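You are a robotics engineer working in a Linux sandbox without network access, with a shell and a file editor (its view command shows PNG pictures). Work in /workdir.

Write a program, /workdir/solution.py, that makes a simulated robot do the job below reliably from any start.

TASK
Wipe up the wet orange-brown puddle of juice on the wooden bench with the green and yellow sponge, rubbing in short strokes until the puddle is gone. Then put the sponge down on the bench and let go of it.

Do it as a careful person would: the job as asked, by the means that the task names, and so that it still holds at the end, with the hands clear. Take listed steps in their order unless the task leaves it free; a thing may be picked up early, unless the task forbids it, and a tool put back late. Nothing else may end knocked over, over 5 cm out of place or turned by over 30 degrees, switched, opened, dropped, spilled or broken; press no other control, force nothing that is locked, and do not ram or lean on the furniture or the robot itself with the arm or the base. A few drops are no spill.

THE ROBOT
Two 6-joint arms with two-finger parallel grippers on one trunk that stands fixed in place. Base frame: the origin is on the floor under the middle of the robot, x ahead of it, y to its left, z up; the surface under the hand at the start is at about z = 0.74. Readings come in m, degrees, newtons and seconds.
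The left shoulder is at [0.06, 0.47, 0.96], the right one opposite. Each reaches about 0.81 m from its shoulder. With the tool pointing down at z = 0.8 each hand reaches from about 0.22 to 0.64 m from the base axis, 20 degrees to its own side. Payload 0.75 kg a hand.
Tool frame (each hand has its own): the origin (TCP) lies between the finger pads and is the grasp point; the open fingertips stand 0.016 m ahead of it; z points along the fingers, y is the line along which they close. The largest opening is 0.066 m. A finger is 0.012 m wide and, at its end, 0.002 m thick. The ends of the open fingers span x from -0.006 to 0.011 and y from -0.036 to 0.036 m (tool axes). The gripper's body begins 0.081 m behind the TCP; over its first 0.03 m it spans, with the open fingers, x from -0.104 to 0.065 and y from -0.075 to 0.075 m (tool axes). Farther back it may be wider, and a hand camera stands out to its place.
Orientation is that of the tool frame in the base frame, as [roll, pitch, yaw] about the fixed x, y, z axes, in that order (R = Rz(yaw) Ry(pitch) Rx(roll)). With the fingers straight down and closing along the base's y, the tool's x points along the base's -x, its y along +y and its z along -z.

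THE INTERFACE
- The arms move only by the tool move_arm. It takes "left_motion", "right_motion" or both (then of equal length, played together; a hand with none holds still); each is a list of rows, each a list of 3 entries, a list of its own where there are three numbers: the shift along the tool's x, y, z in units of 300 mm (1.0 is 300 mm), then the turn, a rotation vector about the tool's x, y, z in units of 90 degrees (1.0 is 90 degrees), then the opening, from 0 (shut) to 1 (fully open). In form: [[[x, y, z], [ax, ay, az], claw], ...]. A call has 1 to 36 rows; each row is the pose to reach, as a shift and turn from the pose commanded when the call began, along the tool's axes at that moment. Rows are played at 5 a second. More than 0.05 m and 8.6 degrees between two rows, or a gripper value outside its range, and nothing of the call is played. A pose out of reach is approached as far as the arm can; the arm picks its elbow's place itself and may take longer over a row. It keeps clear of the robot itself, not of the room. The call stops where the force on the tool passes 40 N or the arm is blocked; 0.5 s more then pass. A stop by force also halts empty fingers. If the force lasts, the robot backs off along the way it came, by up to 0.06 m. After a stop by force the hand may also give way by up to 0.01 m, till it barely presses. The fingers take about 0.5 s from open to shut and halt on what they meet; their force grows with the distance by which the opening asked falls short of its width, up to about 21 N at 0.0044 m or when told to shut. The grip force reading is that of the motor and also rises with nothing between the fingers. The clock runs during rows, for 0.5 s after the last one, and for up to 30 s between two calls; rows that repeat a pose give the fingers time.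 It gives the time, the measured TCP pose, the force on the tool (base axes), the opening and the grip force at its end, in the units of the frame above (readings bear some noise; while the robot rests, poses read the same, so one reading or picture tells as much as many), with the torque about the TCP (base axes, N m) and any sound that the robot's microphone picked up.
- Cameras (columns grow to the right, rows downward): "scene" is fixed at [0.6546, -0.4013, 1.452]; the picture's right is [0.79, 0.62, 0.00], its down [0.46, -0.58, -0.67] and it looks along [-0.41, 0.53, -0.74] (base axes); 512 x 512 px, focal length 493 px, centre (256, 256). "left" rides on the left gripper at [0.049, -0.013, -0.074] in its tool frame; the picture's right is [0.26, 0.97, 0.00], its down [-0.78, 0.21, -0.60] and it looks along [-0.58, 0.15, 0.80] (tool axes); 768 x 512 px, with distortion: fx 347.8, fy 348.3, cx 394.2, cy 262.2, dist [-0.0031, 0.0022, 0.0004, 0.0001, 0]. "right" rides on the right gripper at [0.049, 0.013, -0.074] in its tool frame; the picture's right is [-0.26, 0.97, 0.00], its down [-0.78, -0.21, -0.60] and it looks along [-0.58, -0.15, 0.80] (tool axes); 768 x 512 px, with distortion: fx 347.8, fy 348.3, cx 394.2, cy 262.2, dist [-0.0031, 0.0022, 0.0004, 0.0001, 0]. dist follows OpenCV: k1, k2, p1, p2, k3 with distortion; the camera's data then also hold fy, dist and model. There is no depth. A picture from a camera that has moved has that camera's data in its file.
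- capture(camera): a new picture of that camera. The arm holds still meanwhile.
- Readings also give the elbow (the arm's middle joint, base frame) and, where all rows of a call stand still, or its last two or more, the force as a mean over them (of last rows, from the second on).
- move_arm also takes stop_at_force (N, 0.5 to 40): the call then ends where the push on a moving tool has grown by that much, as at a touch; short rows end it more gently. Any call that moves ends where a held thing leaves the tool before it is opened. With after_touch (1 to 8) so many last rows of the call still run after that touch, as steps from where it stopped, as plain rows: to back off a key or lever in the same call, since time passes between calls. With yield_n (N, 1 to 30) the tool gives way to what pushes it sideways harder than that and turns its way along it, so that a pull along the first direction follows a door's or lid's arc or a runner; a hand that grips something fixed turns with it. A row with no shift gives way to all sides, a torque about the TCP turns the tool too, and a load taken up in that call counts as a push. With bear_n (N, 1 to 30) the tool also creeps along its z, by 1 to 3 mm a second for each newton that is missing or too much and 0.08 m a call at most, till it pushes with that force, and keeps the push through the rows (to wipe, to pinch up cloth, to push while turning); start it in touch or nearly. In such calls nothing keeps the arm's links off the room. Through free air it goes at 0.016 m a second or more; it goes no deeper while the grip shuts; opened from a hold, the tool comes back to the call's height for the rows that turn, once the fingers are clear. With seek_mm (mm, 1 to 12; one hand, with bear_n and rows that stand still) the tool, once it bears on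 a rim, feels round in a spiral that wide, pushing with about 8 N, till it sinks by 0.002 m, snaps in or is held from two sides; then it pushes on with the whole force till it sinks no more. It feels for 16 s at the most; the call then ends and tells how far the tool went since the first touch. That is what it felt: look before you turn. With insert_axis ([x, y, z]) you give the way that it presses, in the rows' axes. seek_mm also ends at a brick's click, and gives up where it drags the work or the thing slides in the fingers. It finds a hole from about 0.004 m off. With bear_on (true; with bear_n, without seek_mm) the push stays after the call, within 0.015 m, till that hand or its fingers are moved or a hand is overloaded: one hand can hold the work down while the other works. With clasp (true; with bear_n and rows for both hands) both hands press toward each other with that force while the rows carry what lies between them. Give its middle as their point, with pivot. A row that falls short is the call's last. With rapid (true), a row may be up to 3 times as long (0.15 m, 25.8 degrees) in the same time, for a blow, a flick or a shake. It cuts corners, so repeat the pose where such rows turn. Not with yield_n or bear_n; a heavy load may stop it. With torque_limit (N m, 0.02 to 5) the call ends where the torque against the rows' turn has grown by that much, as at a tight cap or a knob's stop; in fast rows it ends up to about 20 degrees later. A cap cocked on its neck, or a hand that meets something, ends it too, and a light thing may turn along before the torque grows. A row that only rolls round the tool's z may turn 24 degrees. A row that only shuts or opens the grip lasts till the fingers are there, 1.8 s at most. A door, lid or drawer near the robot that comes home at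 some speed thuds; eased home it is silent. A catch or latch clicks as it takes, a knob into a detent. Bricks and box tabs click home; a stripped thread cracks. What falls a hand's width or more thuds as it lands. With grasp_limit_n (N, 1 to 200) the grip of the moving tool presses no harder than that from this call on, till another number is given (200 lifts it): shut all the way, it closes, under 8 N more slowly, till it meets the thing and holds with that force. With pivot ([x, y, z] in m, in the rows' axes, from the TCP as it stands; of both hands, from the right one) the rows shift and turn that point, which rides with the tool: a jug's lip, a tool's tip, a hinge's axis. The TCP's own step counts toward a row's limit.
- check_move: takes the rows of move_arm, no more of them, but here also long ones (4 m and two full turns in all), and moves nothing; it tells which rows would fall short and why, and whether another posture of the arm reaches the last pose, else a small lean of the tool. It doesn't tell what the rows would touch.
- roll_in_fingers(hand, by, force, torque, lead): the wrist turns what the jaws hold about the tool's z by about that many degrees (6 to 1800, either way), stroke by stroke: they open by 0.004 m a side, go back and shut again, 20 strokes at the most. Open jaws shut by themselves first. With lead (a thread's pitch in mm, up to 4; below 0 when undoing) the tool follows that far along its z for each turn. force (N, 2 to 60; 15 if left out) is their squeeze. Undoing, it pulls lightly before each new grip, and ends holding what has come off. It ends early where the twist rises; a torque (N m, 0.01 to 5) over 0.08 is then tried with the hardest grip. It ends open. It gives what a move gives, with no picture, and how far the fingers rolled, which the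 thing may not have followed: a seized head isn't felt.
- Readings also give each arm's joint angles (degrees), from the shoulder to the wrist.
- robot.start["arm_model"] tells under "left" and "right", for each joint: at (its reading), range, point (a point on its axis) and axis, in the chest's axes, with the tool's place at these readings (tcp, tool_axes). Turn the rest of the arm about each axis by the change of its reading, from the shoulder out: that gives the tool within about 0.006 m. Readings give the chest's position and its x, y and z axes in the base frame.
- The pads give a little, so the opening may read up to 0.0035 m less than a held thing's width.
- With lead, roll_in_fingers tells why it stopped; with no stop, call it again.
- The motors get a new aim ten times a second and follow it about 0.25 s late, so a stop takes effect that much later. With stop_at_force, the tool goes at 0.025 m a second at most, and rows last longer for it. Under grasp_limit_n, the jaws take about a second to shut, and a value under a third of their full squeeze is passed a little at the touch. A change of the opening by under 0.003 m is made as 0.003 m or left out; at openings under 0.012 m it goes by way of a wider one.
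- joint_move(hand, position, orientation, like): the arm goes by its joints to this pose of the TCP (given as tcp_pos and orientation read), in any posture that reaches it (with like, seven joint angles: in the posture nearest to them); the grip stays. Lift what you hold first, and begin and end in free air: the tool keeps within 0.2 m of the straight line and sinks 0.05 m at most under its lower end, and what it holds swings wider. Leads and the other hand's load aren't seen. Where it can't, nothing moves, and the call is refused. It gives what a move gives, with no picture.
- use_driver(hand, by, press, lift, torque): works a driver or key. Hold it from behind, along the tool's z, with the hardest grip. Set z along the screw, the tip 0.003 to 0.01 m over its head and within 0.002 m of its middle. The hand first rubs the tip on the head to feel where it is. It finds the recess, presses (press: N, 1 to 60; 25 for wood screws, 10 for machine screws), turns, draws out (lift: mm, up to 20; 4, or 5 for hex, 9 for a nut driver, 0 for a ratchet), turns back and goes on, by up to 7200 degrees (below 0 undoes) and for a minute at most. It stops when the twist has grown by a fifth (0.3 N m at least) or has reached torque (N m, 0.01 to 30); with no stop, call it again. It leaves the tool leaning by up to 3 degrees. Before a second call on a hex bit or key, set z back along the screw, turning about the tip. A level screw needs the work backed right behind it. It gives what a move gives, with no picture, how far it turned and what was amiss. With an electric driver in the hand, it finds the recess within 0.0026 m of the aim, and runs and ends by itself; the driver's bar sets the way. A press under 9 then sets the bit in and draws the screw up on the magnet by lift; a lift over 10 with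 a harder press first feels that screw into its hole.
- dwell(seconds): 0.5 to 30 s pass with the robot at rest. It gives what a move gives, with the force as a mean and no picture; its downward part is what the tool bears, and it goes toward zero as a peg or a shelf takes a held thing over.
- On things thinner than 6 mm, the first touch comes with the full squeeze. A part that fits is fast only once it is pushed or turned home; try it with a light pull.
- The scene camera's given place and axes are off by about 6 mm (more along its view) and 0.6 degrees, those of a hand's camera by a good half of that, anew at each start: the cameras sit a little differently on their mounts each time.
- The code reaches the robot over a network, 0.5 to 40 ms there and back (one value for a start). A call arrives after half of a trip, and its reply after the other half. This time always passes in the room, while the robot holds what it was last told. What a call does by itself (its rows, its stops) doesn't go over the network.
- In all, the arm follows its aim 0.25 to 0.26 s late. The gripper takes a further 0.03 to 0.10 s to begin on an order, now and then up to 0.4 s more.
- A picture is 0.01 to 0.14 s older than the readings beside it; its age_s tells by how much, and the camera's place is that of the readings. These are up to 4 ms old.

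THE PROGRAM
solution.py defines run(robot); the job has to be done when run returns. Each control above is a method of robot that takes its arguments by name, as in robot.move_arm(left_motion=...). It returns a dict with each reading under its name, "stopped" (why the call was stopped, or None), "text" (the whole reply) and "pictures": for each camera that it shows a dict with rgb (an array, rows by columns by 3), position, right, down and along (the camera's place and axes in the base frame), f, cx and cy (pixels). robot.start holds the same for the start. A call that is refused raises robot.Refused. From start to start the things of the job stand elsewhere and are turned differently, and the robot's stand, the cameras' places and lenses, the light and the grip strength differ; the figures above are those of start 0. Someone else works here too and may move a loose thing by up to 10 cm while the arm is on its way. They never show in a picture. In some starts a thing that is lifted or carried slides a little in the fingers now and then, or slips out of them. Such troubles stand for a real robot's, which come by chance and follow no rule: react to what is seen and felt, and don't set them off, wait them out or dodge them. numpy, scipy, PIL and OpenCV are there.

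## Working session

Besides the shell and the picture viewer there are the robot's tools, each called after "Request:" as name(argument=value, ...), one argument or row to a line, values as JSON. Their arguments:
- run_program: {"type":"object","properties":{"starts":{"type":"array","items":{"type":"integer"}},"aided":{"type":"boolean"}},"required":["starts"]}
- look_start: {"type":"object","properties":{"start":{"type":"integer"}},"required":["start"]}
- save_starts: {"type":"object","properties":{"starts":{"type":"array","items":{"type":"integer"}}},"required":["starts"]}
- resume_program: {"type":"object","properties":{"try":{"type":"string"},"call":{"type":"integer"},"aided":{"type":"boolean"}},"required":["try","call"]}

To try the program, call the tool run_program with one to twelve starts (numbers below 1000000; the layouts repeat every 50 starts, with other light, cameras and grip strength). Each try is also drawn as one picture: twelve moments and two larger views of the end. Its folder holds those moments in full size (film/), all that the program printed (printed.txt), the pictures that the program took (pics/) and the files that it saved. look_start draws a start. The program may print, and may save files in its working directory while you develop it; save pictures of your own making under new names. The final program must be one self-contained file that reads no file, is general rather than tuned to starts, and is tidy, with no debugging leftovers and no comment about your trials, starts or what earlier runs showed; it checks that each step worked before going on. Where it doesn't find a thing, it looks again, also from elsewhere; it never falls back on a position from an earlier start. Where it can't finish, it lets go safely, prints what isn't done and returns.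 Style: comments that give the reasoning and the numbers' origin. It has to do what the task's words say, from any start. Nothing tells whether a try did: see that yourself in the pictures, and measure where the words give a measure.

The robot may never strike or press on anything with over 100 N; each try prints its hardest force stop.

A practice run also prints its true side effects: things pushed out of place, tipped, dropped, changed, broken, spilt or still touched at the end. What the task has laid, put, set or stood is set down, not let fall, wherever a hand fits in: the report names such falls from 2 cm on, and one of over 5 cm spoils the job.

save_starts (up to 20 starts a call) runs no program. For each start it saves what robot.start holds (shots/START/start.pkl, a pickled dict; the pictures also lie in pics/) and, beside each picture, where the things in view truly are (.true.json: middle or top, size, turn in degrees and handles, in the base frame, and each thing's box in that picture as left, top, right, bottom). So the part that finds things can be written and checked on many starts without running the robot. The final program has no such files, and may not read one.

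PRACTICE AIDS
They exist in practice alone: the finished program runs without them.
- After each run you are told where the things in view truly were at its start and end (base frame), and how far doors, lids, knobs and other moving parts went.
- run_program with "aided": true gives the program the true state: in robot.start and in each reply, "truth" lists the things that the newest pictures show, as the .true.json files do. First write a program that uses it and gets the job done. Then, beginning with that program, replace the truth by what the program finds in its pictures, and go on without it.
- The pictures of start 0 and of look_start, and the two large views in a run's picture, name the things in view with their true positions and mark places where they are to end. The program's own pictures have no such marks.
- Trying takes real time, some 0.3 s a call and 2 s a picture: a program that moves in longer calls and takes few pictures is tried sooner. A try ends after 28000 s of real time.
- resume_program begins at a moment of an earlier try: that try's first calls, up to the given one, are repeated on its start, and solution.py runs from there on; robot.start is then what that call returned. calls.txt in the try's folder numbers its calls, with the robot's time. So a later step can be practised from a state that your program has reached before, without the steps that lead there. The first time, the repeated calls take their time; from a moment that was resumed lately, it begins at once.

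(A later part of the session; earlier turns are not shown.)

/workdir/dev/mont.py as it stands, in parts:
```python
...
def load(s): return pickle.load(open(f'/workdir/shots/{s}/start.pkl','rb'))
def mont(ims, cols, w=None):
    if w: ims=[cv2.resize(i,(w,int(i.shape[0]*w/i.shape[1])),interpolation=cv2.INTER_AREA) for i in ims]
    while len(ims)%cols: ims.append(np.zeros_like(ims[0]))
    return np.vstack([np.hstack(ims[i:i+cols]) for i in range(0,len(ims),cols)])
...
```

View /workdir/dev/a.png

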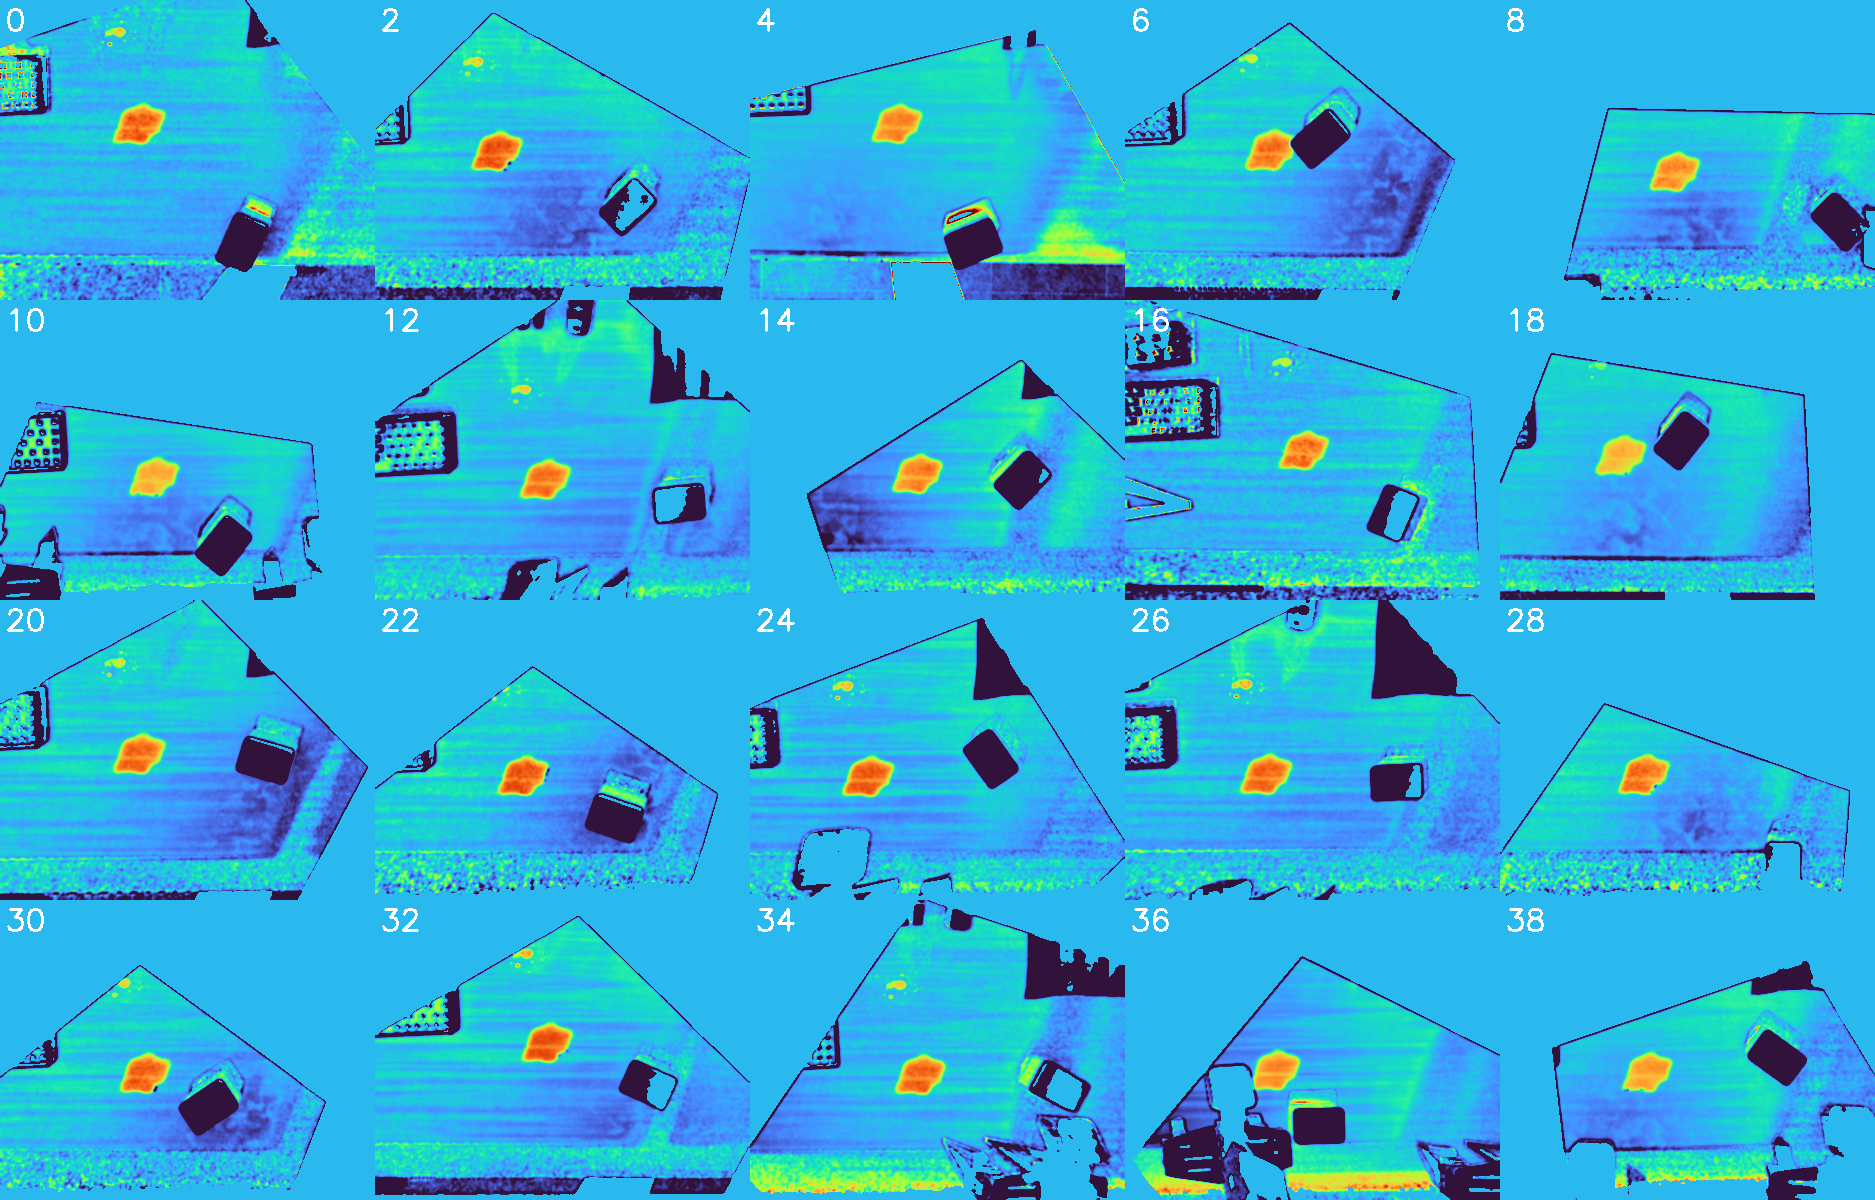

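```bash
cd /workdir; cat > dev/core.py <<'E'
import cv2
import numpy as np
from scipy.ndimage import map_coordinates
from scipy.spatial.transform import Rotation as Rot

UP = np.array([0.0, 0.0, 1.0])
BENCH_Z = 0.74
LENGTH, WIDTH, HEIGHT = 0.094, 0.064, 0.032
CORNER, PAD = 0.008, 0.005
FINGER = np.array([[0.0128, 0.0425, -0.004], [0.0092, 0.0327, 0.016],
                   [-0.0011, 0.0326, 0.016], [-0.0113, 0.0353, -0.014]])
TIPS = np.array([0.004, 0.0, 0.016])
CELL = 0.002
MAP = np.stack(np.meshgrid(np.arange(0.12, 0.72, CELL), np.arange(-0.46, 0.46, CELL), indexing="ij"), -1)


def turn(vector):
    return Rot.from_rotvec(vector).as_matrix()


def turn_of(matrix):
    return Rot.from_matrix(matrix).as_rotvec()


def wrap(angle):
    return (angle + np.pi) % (2 * np.pi) - np.pi


def bearing(vector):
    return np.arctan2(vector[1], vector[0])


def tool_axes(heading, lean):
    return turn(heading * UP) @ turn([0, -lean, 0]) @ np.diag([-1.0, 1.0, -1.0])


def heading_of(axes):
    return bearing(axes[:, 1]) - np.pi / 2


class View:
    def __init__(self, picture):
        self.rgb = picture["rgb"].astype(np.float32)
        self.place = np.array(picture["position"], float)
        self.axes = Rot.from_matrix(np.c_[picture["right"], picture["down"], picture["along"]]).as_matrix()
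        self.focal = np.array([picture["f"], picture.get("fy", picture["f"])])
        self.centre = np.array([picture["cx"], picture["cy"]])

    def project(self, points):
        local = (points - self.place) @ self.axes
        return self.centre + self.focal * local[..., :2] / np.maximum(local[..., 2:], 1e-3)

    def from_above(self, z):
        uv = self.project(np.dstack([MAP, np.full(MAP.shape[:2], z)])).astype(np.float32)
        return cv2.remap(self.rgb, uv[..., 0], uv[..., 1], cv2.INTER_LINEAR)


def sample(image, uv):
    return map_coordinates(image, [uv[..., 1], uv[..., 0]], order=1, cval=np.nan)


def normals(tangents):
    return np.c_[tangents[:, 1], -tangents[:, 0]] / np.linalg.norm(tangents, axis=1, keepdims=True)


def find_edges(image, uv, outward, reach):
    steps = np.arange(-reach - 2, reach + 2.01, 0.5)
    values = sample(image, uv[:, None] + steps[:, None] * outward[:, None])
    rise, steps = np.nan_to_num(values[:, 8:] - values[:, :-8]), steps[4:-4]
    top = rise.max(1)
    weight = np.clip(rise - 0.6 * top[:, None], 0, None) * (abs(steps - steps[rise.argmax(1), None]) <= 3)
    offset = (weight * steps).sum(1) / (weight.sum(1) + 1e-9)
    return uv + offset[:, None] * outward, top * np.isfinite(values).all(1)


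def fit_outline(image, outline, start, spread, reaches):
    x = start.copy()
    for reach in reaches:
        model, outward = outline(x)
        edges, rise = find_edges(image, model(x), outward, reach)
        seen = rise > 0.12

        def miss(x):
            return ((model(x) - edges) * outward).sum(1)

        for k in range(4):
            r = miss(x)
            slope = np.stack([miss(x + 1e-5 * e) - r for e in np.eye(len(x))], 1) / 1e-5
            weight = 0.3 * seen / (1 + (r / max(0.7, reach / (2 + 2 * k))) ** 2)
            x = x - np.linalg.solve(slope.T @ (weight[:, None] * slope) + np.diag(spread ** -2.0),
                                    slope.T @ (weight * r) + (x - start) / spread ** 2)
    return x, np.mean(seen & (abs(miss(x)) < 1.5))


def fit_fingers(view, tcp, axes):
    image = cv2.GaussianBlur(np.log(view.rgb[..., 0] + 6), (0, 0), 1.0)
    points, along = [], []
    for side in (1, -1):
        corners = FINGER * [1, side, 1]
        for a, b in zip(corners[:-1], corners[1:]):
            points += [a + t * (b - a) for t in np.linspace(0.15, 0.85, 14)]
            along += [side * (a - b)] * 14
    points, along = np.array(points), np.array(along)

    def model(shift):
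        return view.project(tcp + (points - shift) @ axes.T)

    outward = normals(model(-0.01 * along) - model(0))
    steps = np.arange(-0.012, 0.0121, 0.001)
    shifts = np.stack(np.meshgrid(steps, steps, steps[::2]), -1).reshape(-1, 1, 3)
    uv, out = model(shifts)[:, ::2], 3 * outward[::2]
    contrast = np.clip(sample(image, uv + out) - sample(image, uv - out), -0.5, 0.6).sum(1)
    return fit_outline(image, lambda shift: (model, outward), shifts[np.nanargmax(contrast), 0],
                       np.full(3, 0.01), (6, 3))


def greenness(rgb):
    r, g, _ = cv2.split(cv2.GaussianBlur(rgb, (0, 0), 1.2))
    return (g - r) / (g + r + 4)


def pad_corners():
    arcs = []
    for k, signs in enumerate(((1, 1), (-1, 1), (-1, -1), (1, -1))):
        angles = np.radians(np.arange(0, 91, 15) + 90 * k)
        arcs.append(signs * (np.array([LENGTH, WIDTH]) / 2 - CORNER)
                    + CORNER * np.c_[np.cos(angles), np.sin(angles)])
    ring = np.vstack(arcs)
    return np.vstack([np.c_[ring, np.full(len(ring), z)] for z in (0, -PAD)])


def fit_sponge(view, top, axes, spread, reaches):
    body = pad_corners()

    def pixels(x, points):
        return view.project(top + x[:3] + points @ (turn(x[3:]) @ axes).T)

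    def outline(x):
        uv = pixels(x, body)
        hull = cv2.convexHull(uv.astype(np.float32), returnPoints=False)[:, 0]
        hull = np.r_[hull, hull[0]]
        sides = np.diff(uv[hull], axis=0)
        way = np.r_[0, np.cumsum(np.linalg.norm(sides, axis=1))]
        at = (np.arange(160) + 0.5) / 160 * way[-1]
        points = np.stack([np.interp(at, way, column) for column in body[hull].T], 1)
        return (lambda x: pixels(x, points)), normals(sides[np.searchsorted(way, at) - 1])

    x, support = fit_outline(-greenness(view.rgb), outline, np.zeros(6), np.array(spread), reaches)
    return top + x[:3], turn(x[3:]) @ axes, support


def blobs(mask):
    count, labels, stats, _ = cv2.connectedComponentsWithStats(mask.astype(np.uint8))
    return [labels == k for k in range(1, count) if stats[k, cv2.CC_STAT_AREA] >= 4]


def green_patches(view):
    green = greenness(view.from_above(BENCH_Z + HEIGHT)) > 0.02
    green = cv2.morphologyEx(green.astype(np.uint8), cv2.MORPH_OPEN, np.ones((5, 5), np.uint8))
    found = []
    for blob in blobs(green):
        area = blob.sum() * CELL ** 2
        if not 0.3 < area / (LENGTH * WIDTH) < 2.0:
            continue
        box = cv2.boxPoints(cv2.minAreaRect((1000 * MAP[blob]).astype(np.float32))) / 1000
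        short, long = sorted((box[1] - box[0], box[2] - box[1]), key=np.linalg.norm)
        if np.linalg.norm(long) < 1.6 * LENGTH and area > 0.6 * np.linalg.norm(long) * np.linalg.norm(short):
            found.append((np.r_[box.mean(0), BENCH_Z + HEIGHT], bearing(long)))
    return found


def find_sponge(view, fixed):
    spread = [0.02, 0.02, 0.008, 0.01, 0.01, 0.3] if fixed else [0.02, 0.02, 0.015, 0.06, 0.06, 0.3]
    best = None
    for top, heading in green_patches(view):
        size = view.focal[0] * WIDTH / np.linalg.norm(top - view.place)
        reaches = [max(3, round(size * share)) for share in (0.25, 0.15, 0.06, 0.03, 0.01)]
        for extra in (0, np.pi / 2):
            fit = fit_sponge(view, top, turn((heading + extra) * UP), spread, reaches)
            if best is None or fit[2] > best[2]:
                best = fit
            if fit[2] > 0.8:
                break
    return best if best is not None and best[2] > 0.55 else None


def redness(rgb):
    r, g, b = cv2.split(cv2.GaussianBlur(rgb, (0, 0), 1.0))
    light, hue = np.log(r + 2) - 4.5, np.log((g + 2) / (r + 2))
    wood = (r > 20) & (hue < -0.15) & (hue > -0.9) & (b < 0.7 * g)
    terms = np.dstack([np.ones_like(light), light, light ** 2])
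    a, y = terms[wood][::7], hue[wood][::7]
    weight = np.ones(len(y))
    for _ in range(8):
        curve = np.linalg.lstsq(a * weight[:, None], y * weight, rcond=None)[0]
        weight = (1 + ((a @ curve - y) / 0.03) ** 2) ** -0.5
    return terms @ curve - hue, r


def find_puddle(view):
    red, light = redness(view.from_above(BENCH_Z))
    lit = light > 0.3 * np.percentile(light, 95)
    best = None
    for blob in blobs(cv2.morphologyEx(((red > 0.1) & lit).astype(np.uint8), cv2.MORPH_OPEN, np.ones((5, 5)))):
        if best is None or blob.sum() > best.sum():
            best = blob
    return best


class Arm:
    def __init__(self, robot, hand):
        self.robot, self.hand, self.claw = robot, hand, 1.0
        self.note(robot.start)
        view = View(robot.start["pictures"][hand])
        self.mount_place = self.axes.T @ (view.place - self.tcp)
        self.mount_axes = self.axes.T @ view.axes
        self.mount_shift, self.mount_support = np.zeros(3), 0.0
        model = robot.start["arm_model"][hand]
        points = np.array(model["point"])
        self.shoulder = robot.start["chest position"] + points[1] @ np.array(robot.start["chest axes"])
        self.span = np.linalg.norm(points[3] - points[1]) + np.linalg.norm(points[5] - points[3])
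        self.hand_length = np.linalg.norm(model["tcp"] - points[5])

    def note(self, reply):
        self.tcp = np.array(reply[self.hand + "_tcp_pos"])
        self.axes = Rot.from_euler("xyz", reply[self.hand + "_orientation"], degrees=True).as_matrix()
        self.gap = reply[self.hand + "_finger_gap"]
        self.reply = reply

    def rows(self, poses):
        return [[(self.axes.T @ (tcp - self.tcp) / 0.3).tolist(),
                 (turn_of(self.axes.T @ axes) / (np.pi / 2)).tolist(), self.claw] for tcp, axes in poses]

    def play(self, poses, **options):
        reply = self.robot.move_arm(**{self.hand + "_motion": self.rows(poses)}, **options)
        self.note(reply)
        return reply["stopped"]

    def swing(self, tcp, axes):
        return wrap(heading_of(axes) - bearing(tcp - self.shoulder))

    def line(self, tcp, axes, step=0.03):
        yaw = (self.swing(tcp, axes) + bearing(tcp - self.shoulder)
               - self.swing(self.tcp, self.axes) - bearing(self.tcp - self.shoulder))
        rest = turn_of(turn(-yaw * UP) @ axes @ self.axes.T)
        count = int(np.ceil(max(np.linalg.norm(tcp - self.tcp) / step,
                                (abs(yaw) + np.linalg.norm(rest)) / np.radians(8), 1)))
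        return [(self.tcp + t * (tcp - self.tcp), turn(t * yaw * UP) @ turn(t * rest) @ self.axes)
                for t in np.arange(1, count + 1) / count]

    def go(self, tcp, axes=None, step=0.03, settle=0, **options):
        axes = self.axes if axes is None else axes
        while len(poses := self.line(tcp, axes, step)) > 20:
            if stopped := self.play(poses[:18], **options):
                return stopped
        return self.play(poses + poses[-1:] * settle, **options)

    def look(self):
        view = View(self.robot.capture(camera=self.hand)["pictures"][self.hand])
        self.axes = view.axes @ self.mount_axes.T
        self.tcp = view.place - self.axes @ self.mount_place
        if self.claw == 1.0 and self.mount_support < 0.95:
            shift, support = fit_fingers(view, self.tcp, self.axes)
            if support > max(self.mount_support, 0.5):
                self.mount_shift, self.mount_support = shift, support
        view.place = view.place + self.axes @ self.mount_shift
        return view
E
cat > dev/exp1.py <<'E'

np.set_printoptions(precision=1,suppress=True,linewidth=200)
def level(arm,fit):
    top,axes,_=fit
    dR=Rot.align_vectors([UP],[axes[:,2]])[0].as_matrix()
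    return dR, arm.tcp+dR@(top-arm.tcp), bearing((dR@axes)[:,0])
def run(robot):
    arm=Arm(robot,'right')
    top,axes,q=find_sponge(View(robot.start['pictures']['scene']),True)
    hd=bearing(axes[:,0]); nat=bearing(top-arm.shoulder)
    if abs(wrap(hd-nat+0.3))>np.pi/2: hd+=np.pi
    lean=np.radians(10)
    A=tool_axes(hd,lean)
    arm.go(top+0.09*UP-A@TIPS+0.015*A[:,0],A,settle=1)
    for h in (0.045,0.02,0.006,None):
        v=arm.look(); fit=find_sponge(v,False); dR,top,h2=level(arm,fit)
        hd=hd+wrap(2*(h2-hd))/2; A=tool_axes(hd,lean)
        err=turn(hd*UP).T@(arm.tcp+dR@arm.axes@TIPS-top)
        print('q %.2f'%fit[2],'mount',arm.mount_shift*1000,round(arm.mount_support,2),'tips',err*1000,'rot',np.degrees(turn_of(A.T@dR@arm.axes)),'dR',np.degrees(turn_of(dR)))
        if h is None: break
        arm.go(top+h*UP-A@TIPS,dR.T@A,settle=1)
    for h in (-0.008,-0.022):
        print(arm.go(top+h*UP-A@TIPS,dR.T@A,step=0.005,settle=1),arm.reply['right_ft_force'],arm.gap)
        v=arm.look(); f=fit_sponge(v,fit[0],fit[1],[.01]*3+[.06]*3,(20,10,5,3))
        print('q %.2f'%f[2],'tips',f[1].T@(arm.tcp+arm.axes@TIPS-f[0])*1000,'moved',(f[0]-fit[0])*1000,np.degrees(turn_of(f[1]@fit[1].T)))
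    arm.claw=0.0
    arm.go(arm.tcp,settle=4); print('gap',arm.gap,arm.reply['right_grip_force'])
    arm.look(); robot.capture(camera='scene')
    arm.go(arm.tcp+0.04*UP,settle=1); print('gap',arm.gap,arm.reply['right_grip_force'],arm.tcp*1000)
    arm.look(); robot.capture(camera='scene')
E
cat dev/core.py dev/exp1.py > solution.py
cd dev; cat > t4.py <<'E'
from mont import *
from core import *
import time
np.set_printoptions(precision=1,suppress=True,linewidth=200)
for s in range(40):
    d=load(s); sp=[t for t in json.load(open(f'../shots/{s}/pics/000_scene.true.json'))['things'] if t['name']=='sponge'][0]
    c=np.array(sp['corners']); e=max([c[1]-c[0],c[2]-c[1]],key=np.linalg.norm)
    t=time.time(); v=View(d['pictures']['scene']); f=find_sponge(v,True); b=find_puddle(v)
    print(s,len(green_patches(v)),None if f is None else ('%.2f'%f[2],(f[0]-[*sp['centre'][:2],.772])*1000,round(np.degrees(wrap(2*(bearing(f[1][:,0])-bearing(e)))/2),1)),MAP[b].mean(0)*1000,b.sum()*4,'%.2f'%(time.time()-t))
E
python3 t4.py | sed 's/array//; s/np.float64//'
```

```text
0 1 ('0.89', ([-9.9, 14. , -1.4]), (0.3)) [501.  123.1] 5592 0.07
1 1 ('1.00', ([  6.1, -17.3, -17.1]), (-0.0)) [394.8 148. ] 5056 0.11
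2 1 ('1.00', ([-21.2,   4.4, -28.2]), (-0.4)) [447.1 157.6] 5236 0.09
3 2 ('1.00', ([-10.1,   9.7, -24.1]), (0.5)) [401.7  89.8] 4928 0.11
4 1 ('1.00', ([-9.2,  1.5, -6.3]), (-2.1)) [502.  107.1] 5144 0.09
5 2 ('0.95', ([-14.6,   4.4, -11.2]), (-0.4)) [397.8 104.2] 5344 0.10
6 1 ('1.00', ([-5.5,  3.5, -4.8]), (0.3)) [447.9 110.9] 5268 0.07
7 2 ('1.00', ([-11.1,   0.4,  -9.8]), (-0.1)) [442.2 106.8] 5336 0.10
8 1 ('0.89', ([ -6.2,  -8.2, -16.4]), (-0.4)) [405.8  52. ] 5076 0.07
9 1 ('1.00', ([ 9.5,  7.2, -7.4]), (0.1)) [406.5 118.5] 5200 0.06
10 1 ('1.00', ([ -9.2, -13.7,  -1.6]), (0.8)) [396.  93.] 4804 0.05
11 1 ('1.00', ([ 17.2, -16.1, -15.7]), (-0.2)) [459.3 100.2] 5368 0.05
12 3 ('1.00', ([-25.9,  12.1, -24.6]), (0.6)) [390.3  60.8] 5272 0.09
13 3 ('1.00', ([  7. , -11.7,  -7.8]), (0.4)) [405.1 102.1] 5320 0.10
14 1 ('1.00', ([ -7.4,   5.8, -11.1]), (0.3)) [401.9  66.1] 5108 0.06
15 1 ('1.00', ([ 5.1, -6.8, -0.5]), (-0.2)) [405.6 152.1] 5328 0.06
16 1 ('1.00', ([ -2.9,  15. , -25.1]), (-0.4)) [448.5  43.5] 4948 0.06
17 1 ('1.00', ([ -5.7,   2.5, -16.5]), (-0.7)) [410.9  99. ] 5092 0.06
18 1 ('1.00', ([-23.7,   3.6, -21.1]), (-0.7)) [438.9 159.3] 5004 0.08
19 1 ('0.93', ([ 0.9, -0.6,  3.8]), (-0.1)) [454.2 155.6] 4576 0.07
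20 1 ('1.00', ([-17.4,  14.5, -11.5]), (-0.4)) [441.2 122.8] 5560 0.10
21 1 ('1.00', ([ 0.3, -1.2, -9.2]), (-0.2)) [403.6  60.3] 5460 0.11
22 1 ('1.00', ([-20. ,   5.9, -17.7]), (-0.2)) [397.4 105.4] 5272 0.06
23 3 ('0.62', ([ -4.4, -11.4, -14.4]), (1.4)) [402.1 108.2] 5504 0.12
24 2 ('0.90', ([ -7.5,   9.5, -12.6]), (0.5)) [396.2 164.7] 5500 0.15
25 1 ('1.00', ([13. , -3.2, -8.3]), (-0.9)) [412.4 102.6] 5116 0.07
26 4 ('1.00', ([-13.9,  22. , -22. ]), (-0.3)) [400.5 119.1] 5476 0.12
27 1 ('0.99', ([11.2, -1.7, -8.9]), (-1.0)) [412.1  50.1] 5140 0.06
28 1 ('0.99', ([-2.9,  3.9,  2.6]), (0.6)) [400.6 113.8] 5312 0.05
29 1 ('0.94', ([-0.1, -8.6,  1.4]), (0.2)) [404.5 145.5] 5156 0.07
30 1 ('1.00', ([ -8.9,   8.1, -13.7]), (0.2)) [402.7 111.5] 5312 0.06
31 1 ('0.99', ([ 1.9, -0.4, -9.6]), (-1.5)) [406. 169.] 5432 0.08
32 1 ('1.00', ([ -2.3,   9.7, -27. ]), (-0.0)) [463.7  57.1] 5324 0.07
33 2 ('1.00', ([ -8.9,   4.6, -26.6]), (0.1)) [404.9 116.8] 4956 0.11
34 1 ('0.82', ([ -8.2,  -8.2, -13.4]), (2.4)) [399.7  60.7] 5376 0.08
35 1 ('0.82', ([ -2.8,   8.3, -17.5]), (-1.0)) [458.5 150.8] 5008 0.06
36 1 ('1.00', ([  0. , -15.9, -18.7]), (0.7)) [409.2 100. ] 5040 0.08
37 1 ('1.00', ([ -6.3,  -2.4, -25.3]), (0.2)) [421.2  98.7] 5032 0.07
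38 1 ('1.00', ([  1.2,  -4.4, -12.3]), (0.7)) [405.6 105.8] 4956 0.07
39 1 ('1.00', ([-16.5,  -0.7, -10.2]), (0.8)) [393.  103.1] 5440 0.05
```

Request:
run_program(
  starts=[0,2,9,14],
)

```text
start 0: the program ran to its end; ended at 13 s after 18 calls; force stops 0; side effects: sponge tipped; sponge is still touched; sponge was laid on the spill, not wiped over it; picture: runs/006_start0/film.png
truly, at the start (base frame, m): sponge middle [0.29, -0.11, 0.756]; work bench top [0.785, 0.37, 0.74], turned -90.0 degrees; right key socket middle [0.545, 0.296, 0.747], slid to -0.0 (shut 0.0, open 0.0); down key socket middle [0.544, 0.315, 0.747], slid to -0.0 (shut 0.0, open 0.0); end key socket middle [0.564, 0.297, 0.747], slid to -0.0 (shut 0.0, open 0.0); up key socket middle [0.563, 0.316, 0.747], slid to -0.0 (shut 0.0, open 0.0); page down key socket middle [0.583, 0.298, 0.747], slid to -0.0 (shut 0.0, open 0.0); page up key socket middle [0.601, 0.299, 0.747], slid to -0.0 (shut 0.0, open 0.0); enter key socket middle [0.581, 0.328, 0.747], slid to -0.0 (shut 0.0, open 0.0); backslash key socket middle [0.6, 0.322, 0.747], slid to -0.0 (shut 0.0, open 0.0); home key socket middle [0.62, 0.3, 0.747], slid to -0.0 (shut 0.0, open 0.0); close bracket key socket middle [0.599, 0.346, 0.747], slid to -0.0 (shut 0.0, open 0.0); back key socket middle [0.619, 0.328, 0.747], slid to -0.0 (shut 0.0, open 0.0); equals key socket middle [0.617, 0.356, 0.747], slid to -0.0 (shut 0.0, open 0.0); half-built keyboard middle [0.575, 0.44, 0.75], turned -87.0 degrees; red key switch middle [0.698, 0.353, 0.749], turned -85.0 degrees
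truly, at the end (base frame, m): sponge middle [0.289, -0.116, 0.788]; work bench top [0.785, 0.37, 0.74], turned -90.0 degrees; right key socket middle [0.545, 0.296, 0.747], slid to -0.0 (shut 0.0, open 0.0); down key socket middle [0.544, 0.315, 0.747], slid to -0.0 (shut 0.0, open 0.0); end key socket middle [0.564, 0.297, 0.747], slid to -0.0 (shut 0.0, open 0.0); up key socket middle [0.563, 0.316, 0.747], slid to -0.0 (shut 0.0, open 0.0); page down key socket middle [0.583, 0.298, 0.747], slid to -0.0 (shut 0.0, open 0.0); page up key socket middle [0.601, 0.299, 0.747], slid to -0.0 (shut 0.0, open 0.0); enter key socket middle [0.581, 0.328, 0.747], slid to -0.0 (shut 0.0, open 0.0); backslash key socket middle [0.6, 0.322, 0.747], slid to -0.0 (shut 0.0, open 0.0); home key socket middle [0.62, 0.3, 0.747], slid to -0.0 (shut 0.0, open 0.0); close bracket key socket middle [0.599, 0.346, 0.747], slid to -0.0 (shut 0.0, open 0.0); back key socket middle [0.619, 0.328, 0.747], slid to -0.0 (shut 0.0, open 0.0); equals key socket middle [0.617, 0.356, 0.747], slid to -0.0 (shut 0.0, open 0.0); half-built keyboard middle [0.575, 0.44, 0.75], turned -87.0 degrees; red key switch middle [0.698, 0.353, 0.749], turned -85.0 degrees
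truly, parts that move: right key socket slides from 0 (shut) to 0 (open) mm: -0 at the start, -0 to -0 on the way, -0 at the end; down key socket slides from 0 (shut) to 0 (open) mm: -0 at the start, -0 to -0 on the way, -0 at the end; end key socket slides from 0 (shut) to 0 (open) mm: -0 at the start, -0 to -0 on the way, -0 at the end; up key socket slides from 0 (shut) to 0 (open) mm: -0 at the start, -0 to -0 on the way, -0 at the end; page down key socket slides from 0 (shut) to 0 (open) mm: -0 at the start, -0 to -0 on the way, -0 at the end; page up key socket slides from 0 (shut) to 0 (open) mm: -0 at the start, -0 to -0 on the way, -0 at the end; enter key socket slides from 0 (shut) to 0 (open) mm: -0 at the start, -0 to -0 on the way, -0 at the end; backslash key socket slides from 0 (shut) to 0 (open) mm: -0 at the start, -0 to -0 on the way, -0 at the end
q 0.97 mount [ 2.1 -1.7 -5.4] 1.0 tips [-31.8  21.6  97.1] rot [-2.9 -7.1 -4.1] dR [-1.9 -6.9  0. ]
q 0.72 mount [ 2.1 -1.7 -5.4] 1.0 tips [ 0.6 -3.8 42.2] rot [ 1.3  1.6 -0.7] dR [-2.3 -4.6  0. ]
q 0.80 mount [ 2.1 -1.7 -5.4] 1.0 tips [-1.7 -0.3 19.9] rot [-1.1 -0.3 -0.1] dR [-1.8 -5.5  0. ]
q 0.77 mount [ 2.1 -1.7 -5.4] 1.0 tips [-1.7 -4.4  2.4] rot [ 0.8  0.2 -0.6] dR [-1.8 -4.9  0. ]
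None [-3.6, -5.5, 6.2] 0.066
q 0.69 tips [-1.1 -2.9 -9.7] moved [5.3 4.6 4.5] [-8.6  6.4  0.1]
None [-2.5, -2.2, 8.0] 0.066
q 0.23 tips [ -4.4  -3.5 -15.3] moved [ 9.4  2.1 -5.1] [-0.7 -0.5 -1.7]
gap 0.0152 19.2
gap 0.0152 19.6 [ 289.8 -126.1  787. ]

start 2: the program ran to its end; ended at 13 s after 18 calls; force stops 0; side effects: sponge tipped; sponge is still touched; sponge was laid on the spill, not wiped over it; picture: runs/006_start2/film.png
truly, at the start (base frame, m): sponge middle [0.36, -0.11, 0.756]; work bench top [0.735, 0.42, 0.74], turned -90.0 degrees; end key socket middle [0.514, 0.347, 0.747], slid to -0.0 (shut 0.0, open 0.0); page down key socket middle [0.533, 0.348, 0.747], slid to -0.0 (shut 0.0, open 0.0); page up key socket middle [0.552, 0.349, 0.747], slid to -0.0 (shut 0.0, open 0.0); home key socket middle [0.57, 0.35, 0.747], slid to -0.0 (shut 0.0, open 0.0); back key socket middle [0.569, 0.378, 0.747], slid to -0.0 (shut 0.0, open 0.0); alt key socket middle [0.49, 0.44, 0.747], slid to -0.0 (shut 0.0, open 0.0); half-built keyboard middle [0.525, 0.49, 0.75], turned -87.0 degrees; red key switch middle [0.648, 0.403, 0.749], turned -85.0 degrees
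truly, at the end (base frame, m): sponge middle [0.352, -0.115, 0.795]; work bench top [0.735, 0.42, 0.74], turned -90.0 degrees; end key socket middle [0.514, 0.347, 0.747], slid to -0.0 (shut 0.0, open 0.0); page down key socket middle [0.533, 0.348, 0.747], slid to -0.0 (shut 0.0, open 0.0); page up key socket middle [0.552, 0.349, 0.747], slid to -0.0 (shut 0.0, open 0.0); home key socket middle [0.57, 0.35, 0.747], slid to -0.0 (shut 0.0, open 0.0); back key socket middle [0.569, 0.378, 0.747], slid to -0.0 (shut 0.0, open 0.0); alt key socket middle [0.49, 0.44, 0.747], slid to -0.0 (shut 0.0, open 0.0); dish cloth middle [0.761, -0.211, 0.741], its own corners [[0.606, -0.052, 0.741], [0.603, -0.355, 0.742], [0.907, -0.363, 0.741], [0.909, -0.061, 0.743]], 100% lying open; half-built keyboard middle [0.525, 0.49, 0.75], turned -87.0 degrees; red key switch middle [0.648, 0.403, 0.749], turned -85.0 degrees
truly, parts that move: end key socket slides from 0 (shut) to 0 (open) mm: -0 at the start, -0 to -0 on the way, -0 at the end; page down key socket slides from 0 (shut) to 0 (open) mm: -0 at the start, -0 to -0 on the way, -0 at the end; page up key socket slides from 0 (shut) to 0 (open) mm: -0 at the start, -0 to -0 on the way, -0 at the end; home key socket slides from 0 (shut) to 0 (open) mm: -0 at the start, -0 to -0 on the way, -0 at the end; back key socket slides from 0 (shut) to 0 (open) mm: -0 at the start, -0 to -0 on the way, -0 at the end; alt key socket slides from 0 (shut) to 0 (open) mm: -0 at the start, -0 to -0 on the way, -0 at the end
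q 1.00 mount [3.6 0.6 1.4] 1.0 tips [-42.8  -6.2  68.4] rot [-2.9 -0.4  1.4] dR [ 1. -2.  0.]
q 0.72 mount [3.6 0.6 1.4] 1.0 tips [ 1.6 -3.3 43.4] rot [ 0.9  0.5 -0.1] dR [ 1.3 -1.2  0. ]
q 0.80 mount [3.6 0.6 1.4] 1.0 tips [ 1.1  3.  21.7] rot [-0.5 -0.1  0.2] dR [ 1.5 -1.5  0. ]
q 0.84 mount [3.6 0.6 1.4] 1.0 tips [0.4 1.7 6.7] rot [ 1.1 -0.1 -0. ] dR [ 0.5 -0.6  0. ]
None [2.3, 3.2, 7.1] 0.066
q 0.78 tips [-1.3  2.1 -8.5] moved [-0.8 -1.3  1.5] [ 2.  -2.7 -0. ]
None [-1.5, -3.0, 6.1] 0.066
q 0.01 tips [  1.    0.5 -24.4] moved [-2.5 -0.1  0.9] [0.  0.1 0. ]
gap 0.0104 31.3
gap 0.0104 30.8 [ 358.4 -124.4  784.9]

start 9: the program ran to its end; ended at 13 s after 18 calls; force stops 0; side effects: sponge is still touched; sponge was laid on the spill, not wiped over it; picture: runs/006_start9/film.png
truly, at the start (base frame, m): sponge middle [0.41, -0.17, 0.756]; work bench top [0.685, 0.37, 0.74], turned -90.0 degrees; right key socket middle [0.445, 0.296, 0.747], slid to -0.0 (shut 0.0, open 0.0); end key socket middle [0.464, 0.297, 0.747], slid to -0.0 (shut 0.0, open 0.0); down key socket middle [0.444, 0.315, 0.747], slid to -0.0 (shut 0.0, open 0.0); page down key socket middle [0.483, 0.298, 0.747], slid to -0.0 (shut 0.0, open 0.0); up key socket middle [0.463, 0.316, 0.747], slid to -0.0 (shut 0.0, open 0.0); left key socket middle [0.443, 0.334, 0.747], slid to -0.0 (shut 0.0, open 0.0); page up key socket middle [0.501, 0.299, 0.747], slid to -0.0 (shut 0.0, open 0.0); enter key socket middle [0.481, 0.328, 0.747], slid to -0.0 (shut 0.0, open 0.0); shift key socket middle [0.461, 0.342, 0.747], slid to -0.0 (shut 0.0, open 0.0); ctrl key socket middle [0.442, 0.353, 0.747], slid to -0.0 (shut 0.0, open 0.0); home key socket middle [0.52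, 0.3, 0.747], slid to -0.0 (shut 0.0, open 0.0); backslash key socket middle [0.5, 0.322, 0.747], slid to -0.0 (shut 0.0, open 0.0); fn key socket middle [0.441, 0.372, 0.747], slid to -0.0 (shut 0.0, open 0.0); back key socket middle [0.519, 0.328, 0.747], slid to -0.0 (shut 0.0, open 0.0)
truly, at the end (base frame, m): sponge middle [0.402, -0.175, 0.778]; work bench top [0.685, 0.37, 0.74], turned -90.0 degrees; right key socket middle [0.445, 0.296, 0.747], slid to -0.0 (shut 0.0, open 0.0); end key socket middle [0.464, 0.297, 0.747], slid to -0.0 (shut 0.0, open 0.0); down key socket middle [0.444, 0.315, 0.747], slid to -0.0 (shut 0.0, open 0.0); page down key socket middle [0.483, 0.298, 0.747], slid to -0.0 (shut 0.0, open 0.0); up key socket middle [0.463, 0.316, 0.747], slid to -0.0 (shut 0.0, open 0.0); left key socket middle [0.443, 0.334, 0.747], slid to -0.0 (shut 0.0, open 0.0); page up key socket middle [0.501, 0.299, 0.747], slid to -0.0 (shut 0.0, open 0.0); enter key socket middle [0.481, 0.328, 0.747], slid to -0.0 (shut 0.0, open 0.0); shift key socket middle [0.461, 0.342, 0.747], slid to -0.0 (shut 0.0, open 0.0); ctrl key socket middle [0.442, 0.353, 0.747], slid to -0.0 (shut 0.0, open 0.0); home key socket middle [0.52, 0.3, 0.747], slid to -0.0 (shut 0.0, open 0.0); backslash key socket middle [0.5, 0.322, 0.747], slid to -0.0 (shut 0.0, open 0.0); fn key socket middle [0.441, 0.372, 0.747], slid to -0.0 (shut 0.0, open 0.0); back key socket middle [0.519, 0.328, 0.747], slid to -0.0 (shut 0.0, open 0.0)
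truly, parts that move: right key socket slides from 0 (shut) to 0 (open) mm: -0 at the start, -0 to -0 on the way, -0 at the end; end key socket slides from 0 (shut) to 0 (open) mm: -0 at the start, -0 to -0 on the way, -0 at the end; down key socket slides from 0 (shut) to 0 (open) mm: -0 at the start, -0 to -0 on the way, -0 at the end; page down key socket slides from 0 (shut) to 0 (open) mm: -0 at the start, -0 to -0 on the way, -0 at the end; up key socket slides from 0 (shut) to 0 (open) mm: -0 at the start, -0 to -0 on the way, -0 at the end; left key socket slides from 0 (shut) to 0 (open) mm: -0 at the start, -0 to -0 on the way, -0 at the end; page up key socket slides from 0 (shut) to 0 (open) mm: -0 at the start, -0 to -0 on the way, -0 at the end; enter key socket slides from 0 (shut) to 0 (open) mm: -0 at the start, -0 to -0 on the way, -0 at the end
q 0.64 mount [0.5 3.7 3.8] 1.0 tips [ -5.4 -10.   92.1] rot [-0.1 -2.2 -0.3] dR [1.6 0.8 0. ]
q 0.76 mount [0.5 3.7 3.8] 1.0 tips [-1.4 -2.5 46.1] rot [-0.5 -0.4  0.5] dR [2.  1.2 0. ]
q 0.79 mount [0.5 3.7 3.8] 1.0 tips [ 0.6  0.3 20.6] rot [ 0.2 -0.1  0.1] dR [2.  1.1 0. ]
q 0.82 mount [0.5 3.7 3.8] 1.0 tips [ 0.2 -0.5  5.7] rot [0.3 0.3 0.1] dR [1.7 1.1 0. ]
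None [3.7, 3.3, 6.2] 0.0659
q 0.81 tips [-0.5  0.8 -9. ] moved [-0.3  0.7  0. ] [-0.1 -0.1  0. ]
None [2.4, 2.7, 4.7] 0.0659
q 0.72 tips [ -1.1   0.8 -23.2] moved [-1.   1.7  0.2] [ 0.  -0.2  0.1]
gap 0.0176 31.1
gap 0.0175 29.8 [ 401.2 -171.4  783.6]

start 14: the program ran to its end; ended at 12 s after 18 calls; force stops 0; side effects: sponge tipped; sponge is still touched; sponge was laid on the spill, not wiped over it; picture: runs/006_start14/film.png
truly, at the start (base frame, m): sponge middle [0.408, -0.14, 0.756]; work bench top [0.685, 0.32, 0.74], turned -90.0 degrees; right key socket middle [0.445, 0.246, 0.747], slid to -0.0 (shut 0.0, open 0.0); down key socket middle [0.444, 0.265, 0.747], slid to -0.0 (shut 0.0, open 0.0); end key socket middle [0.463, 0.247, 0.747], slid to -0.0 (shut 0.0, open 0.0); left key socket middle [0.443, 0.284, 0.747], slid to -0.0 (shut 0.0, open 0.0); up key socket middle [0.462, 0.266, 0.747], slid to -0.0 (shut 0.0, open 0.0); page down key socket middle [0.482, 0.248, 0.747], slid to -0.0 (shut 0.0, open 0.0); shift key socket middle [0.461, 0.292, 0.747], slid to -0.0 (shut 0.0, open 0.0); page up key socket middle [0.501, 0.249, 0.747], slid to -0.0 (shut 0.0, open 0.0); enter key socket middle [0.481, 0.279, 0.747], slid to -0.0 (shut 0.0, open 0.0); backslash key socket middle [0.5, 0.272, 0.747], slid to -0.0 (shut 0.0, open 0.0); home key socket middle [0.52, 0.25, 0.747], slid to -0.0 (shut 0.0, open 0.0); alt key socket middle [0.44, 0.341, 0.747], slid to -0.0 (shut 0.0, open 0.0); close bracket key socket middle [0.499, 0.296, 0.747], slid to -0.0 (shut 0.0, open 0.0); back key socket middle [0.519, 0.278, 0.747], slid to -0.0 (shut 0.0, open 0.0)
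truly, at the end (base frame, m): sponge middle [0.403, -0.145, 0.781]; work bench top [0.685, 0.32, 0.74], turned -90.0 degrees; right key socket middle [0.445, 0.246, 0.747], slid to -0.0 (shut 0.0, open 0.0); down key socket middle [0.444, 0.265, 0.747], slid to -0.0 (shut 0.0, open 0.0); end key socket middle [0.463, 0.247, 0.747], slid to -0.0 (shut 0.0, open 0.0); left key socket middle [0.443, 0.284, 0.747], slid to -0.0 (shut 0.0, open 0.0); up key socket middle [0.462, 0.266, 0.747], slid to -0.0 (shut 0.0, open 0.0); page down key socket middle [0.482, 0.248, 0.747], slid to -0.0 (shut 0.0, open 0.0); shift key socket middle [0.461, 0.292, 0.747], slid to -0.0 (shut 0.0, open 0.0); page up key socket middle [0.501, 0.249, 0.747], slid to -0.0 (shut 0.0, open 0.0); enter key socket middle [0.481, 0.279, 0.747], slid to -0.0 (shut 0.0, open 0.0); backslash key socket middle [0.5, 0.272, 0.747], slid to -0.0 (shut 0.0, open 0.0); home key socket middle [0.52, 0.25, 0.747], slid to -0.0 (shut 0.0, open 0.0); alt key socket middle [0.44, 0.341, 0.747], slid to -0.0 (shut 0.0, open 0.0); dish cloth middle [0.711, -0.311, 0.741], its own corners [[0.556, -0.152, 0.741], [0.553, -0.455, 0.742], [0.857, -0.463, 0.741], [0.859, -0.161, 0.743]], 100% lying open; close bracket key socket middle [0.499, 0.296, 0.747], slid to -0.0 (shut 0.0, open 0.0)
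truly, parts that move: right key socket slides from 0 (shut) to 0 (open) mm: -0 at the start, -0 to -0 on the way, -0 at the end; down key socket slides from 0 (shut) to 0 (open) mm: -0 at the start, -0 to -0 on the way, -0 at the end; end key socket slides from 0 (shut) to 0 (open) mm: -0 at the start, -0 to -0 on the way, -0 at the end; left key socket slides from 0 (shut) to 0 (open) mm: -0 at the start, -0 to -0 on the way, -0 at the end; up key socket slides from 0 (shut) to 0 (open) mm: -0 at the start, -0 to -0 on the way, -0 at the end; page down key socket slides from 0 (shut) to 0 (open) mm: -0 at the start, -0 to -0 on the way, -0 at the end; shift key socket slides from 0 (shut) to 0 (open) mm: -0 at the start, -0 to -0 on the way, -0 at the end; page up key socket slides from 0 (shut) to 0 (open) mm: -0 at the start, -0 to -0 on the way, -0 at the end
q 1.00 mount [-3.6 -3.3  3.4] 0.94 tips [-33.4   0.2  79.8] rot [-1.2 -2.7  1.7] dR [-0.8 -3.2  0. ]
q 0.67 mount [-3.6 -3.3  3.4] 0.99 tips [ 4.3  3.5 46.5] rot [0.7 1.3 0.5] dR [-0.3 -1.6  0. ]
q 0.70 mount [-3.6 -3.3  3.4] 0.99 tips [ 1.1  3.4 23.9] rot [-1.5  0.  -0.2] dR [ 0.1 -2.   0. ]
q 0.68 mount [-3.6 -3.3  3.4] 0.99 tips [ 0.4 -1.6  2.3] rot [ 0.9  0.4 -0. ] dR [-0.4 -1.4  0. ]
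None [2.8, 1.7, 6.4] 0.066
q 0.64 tips [-0.1 -1.1 -6.5] moved [2.8 2.  1.9] [-4.9  4.1  0.2]
None [-1.9, -1.6, 7.5] 0.066
q 0.28 tips [  4.5  -0.7 -20.7] moved [-2.   6.1  1.6] [-5.  -2.1  3.3]
gap 0.0143 29.7
gap 0.0141 29.6 [ 403.7 -151.8  785. ]
```

```bash
cd /workdir/dev; cat > show.py <<'E'
from mont import *
import glob,re
def pics(run,cam): return [(int(re.findall(r'(\d+)_\w+\.png',f)[0]),cv2.imread(f)) for f in sorted(glob.glob(f'/workdir/runs/{run}/pics/*_{cam}.png'))]
def br(im,g=0.65): return (255*(im/255.)**g).astype(np.uint8)
E
python3 - <<'E'
from show import *
ims=[]
for s in (0,2,9,14):
    P=pics(f'006_start{s}','right'); S=pics(f'006_start{s}','scene')
    for n,im in P[-4:-1]: ims.append(br(im)[:360,150:630])
    sp=[t for t in json.load(open(f'../shots/{s}/pics/000_scene.true.json'))['things'] if t['name']=='sponge'][0]['box']
    ims.append(cv2.resize(cv2.getRectSubPix(br(S[-1][1]),(160,120),((sp[0]+sp[2])/2,(sp[1]+sp[3])/2-20)),(480,360),interpolation=cv2.INTER_CUBIC))
cv2.imwrite('a.png',mont(ims,4,400))
E
```

```text
(no output)
```

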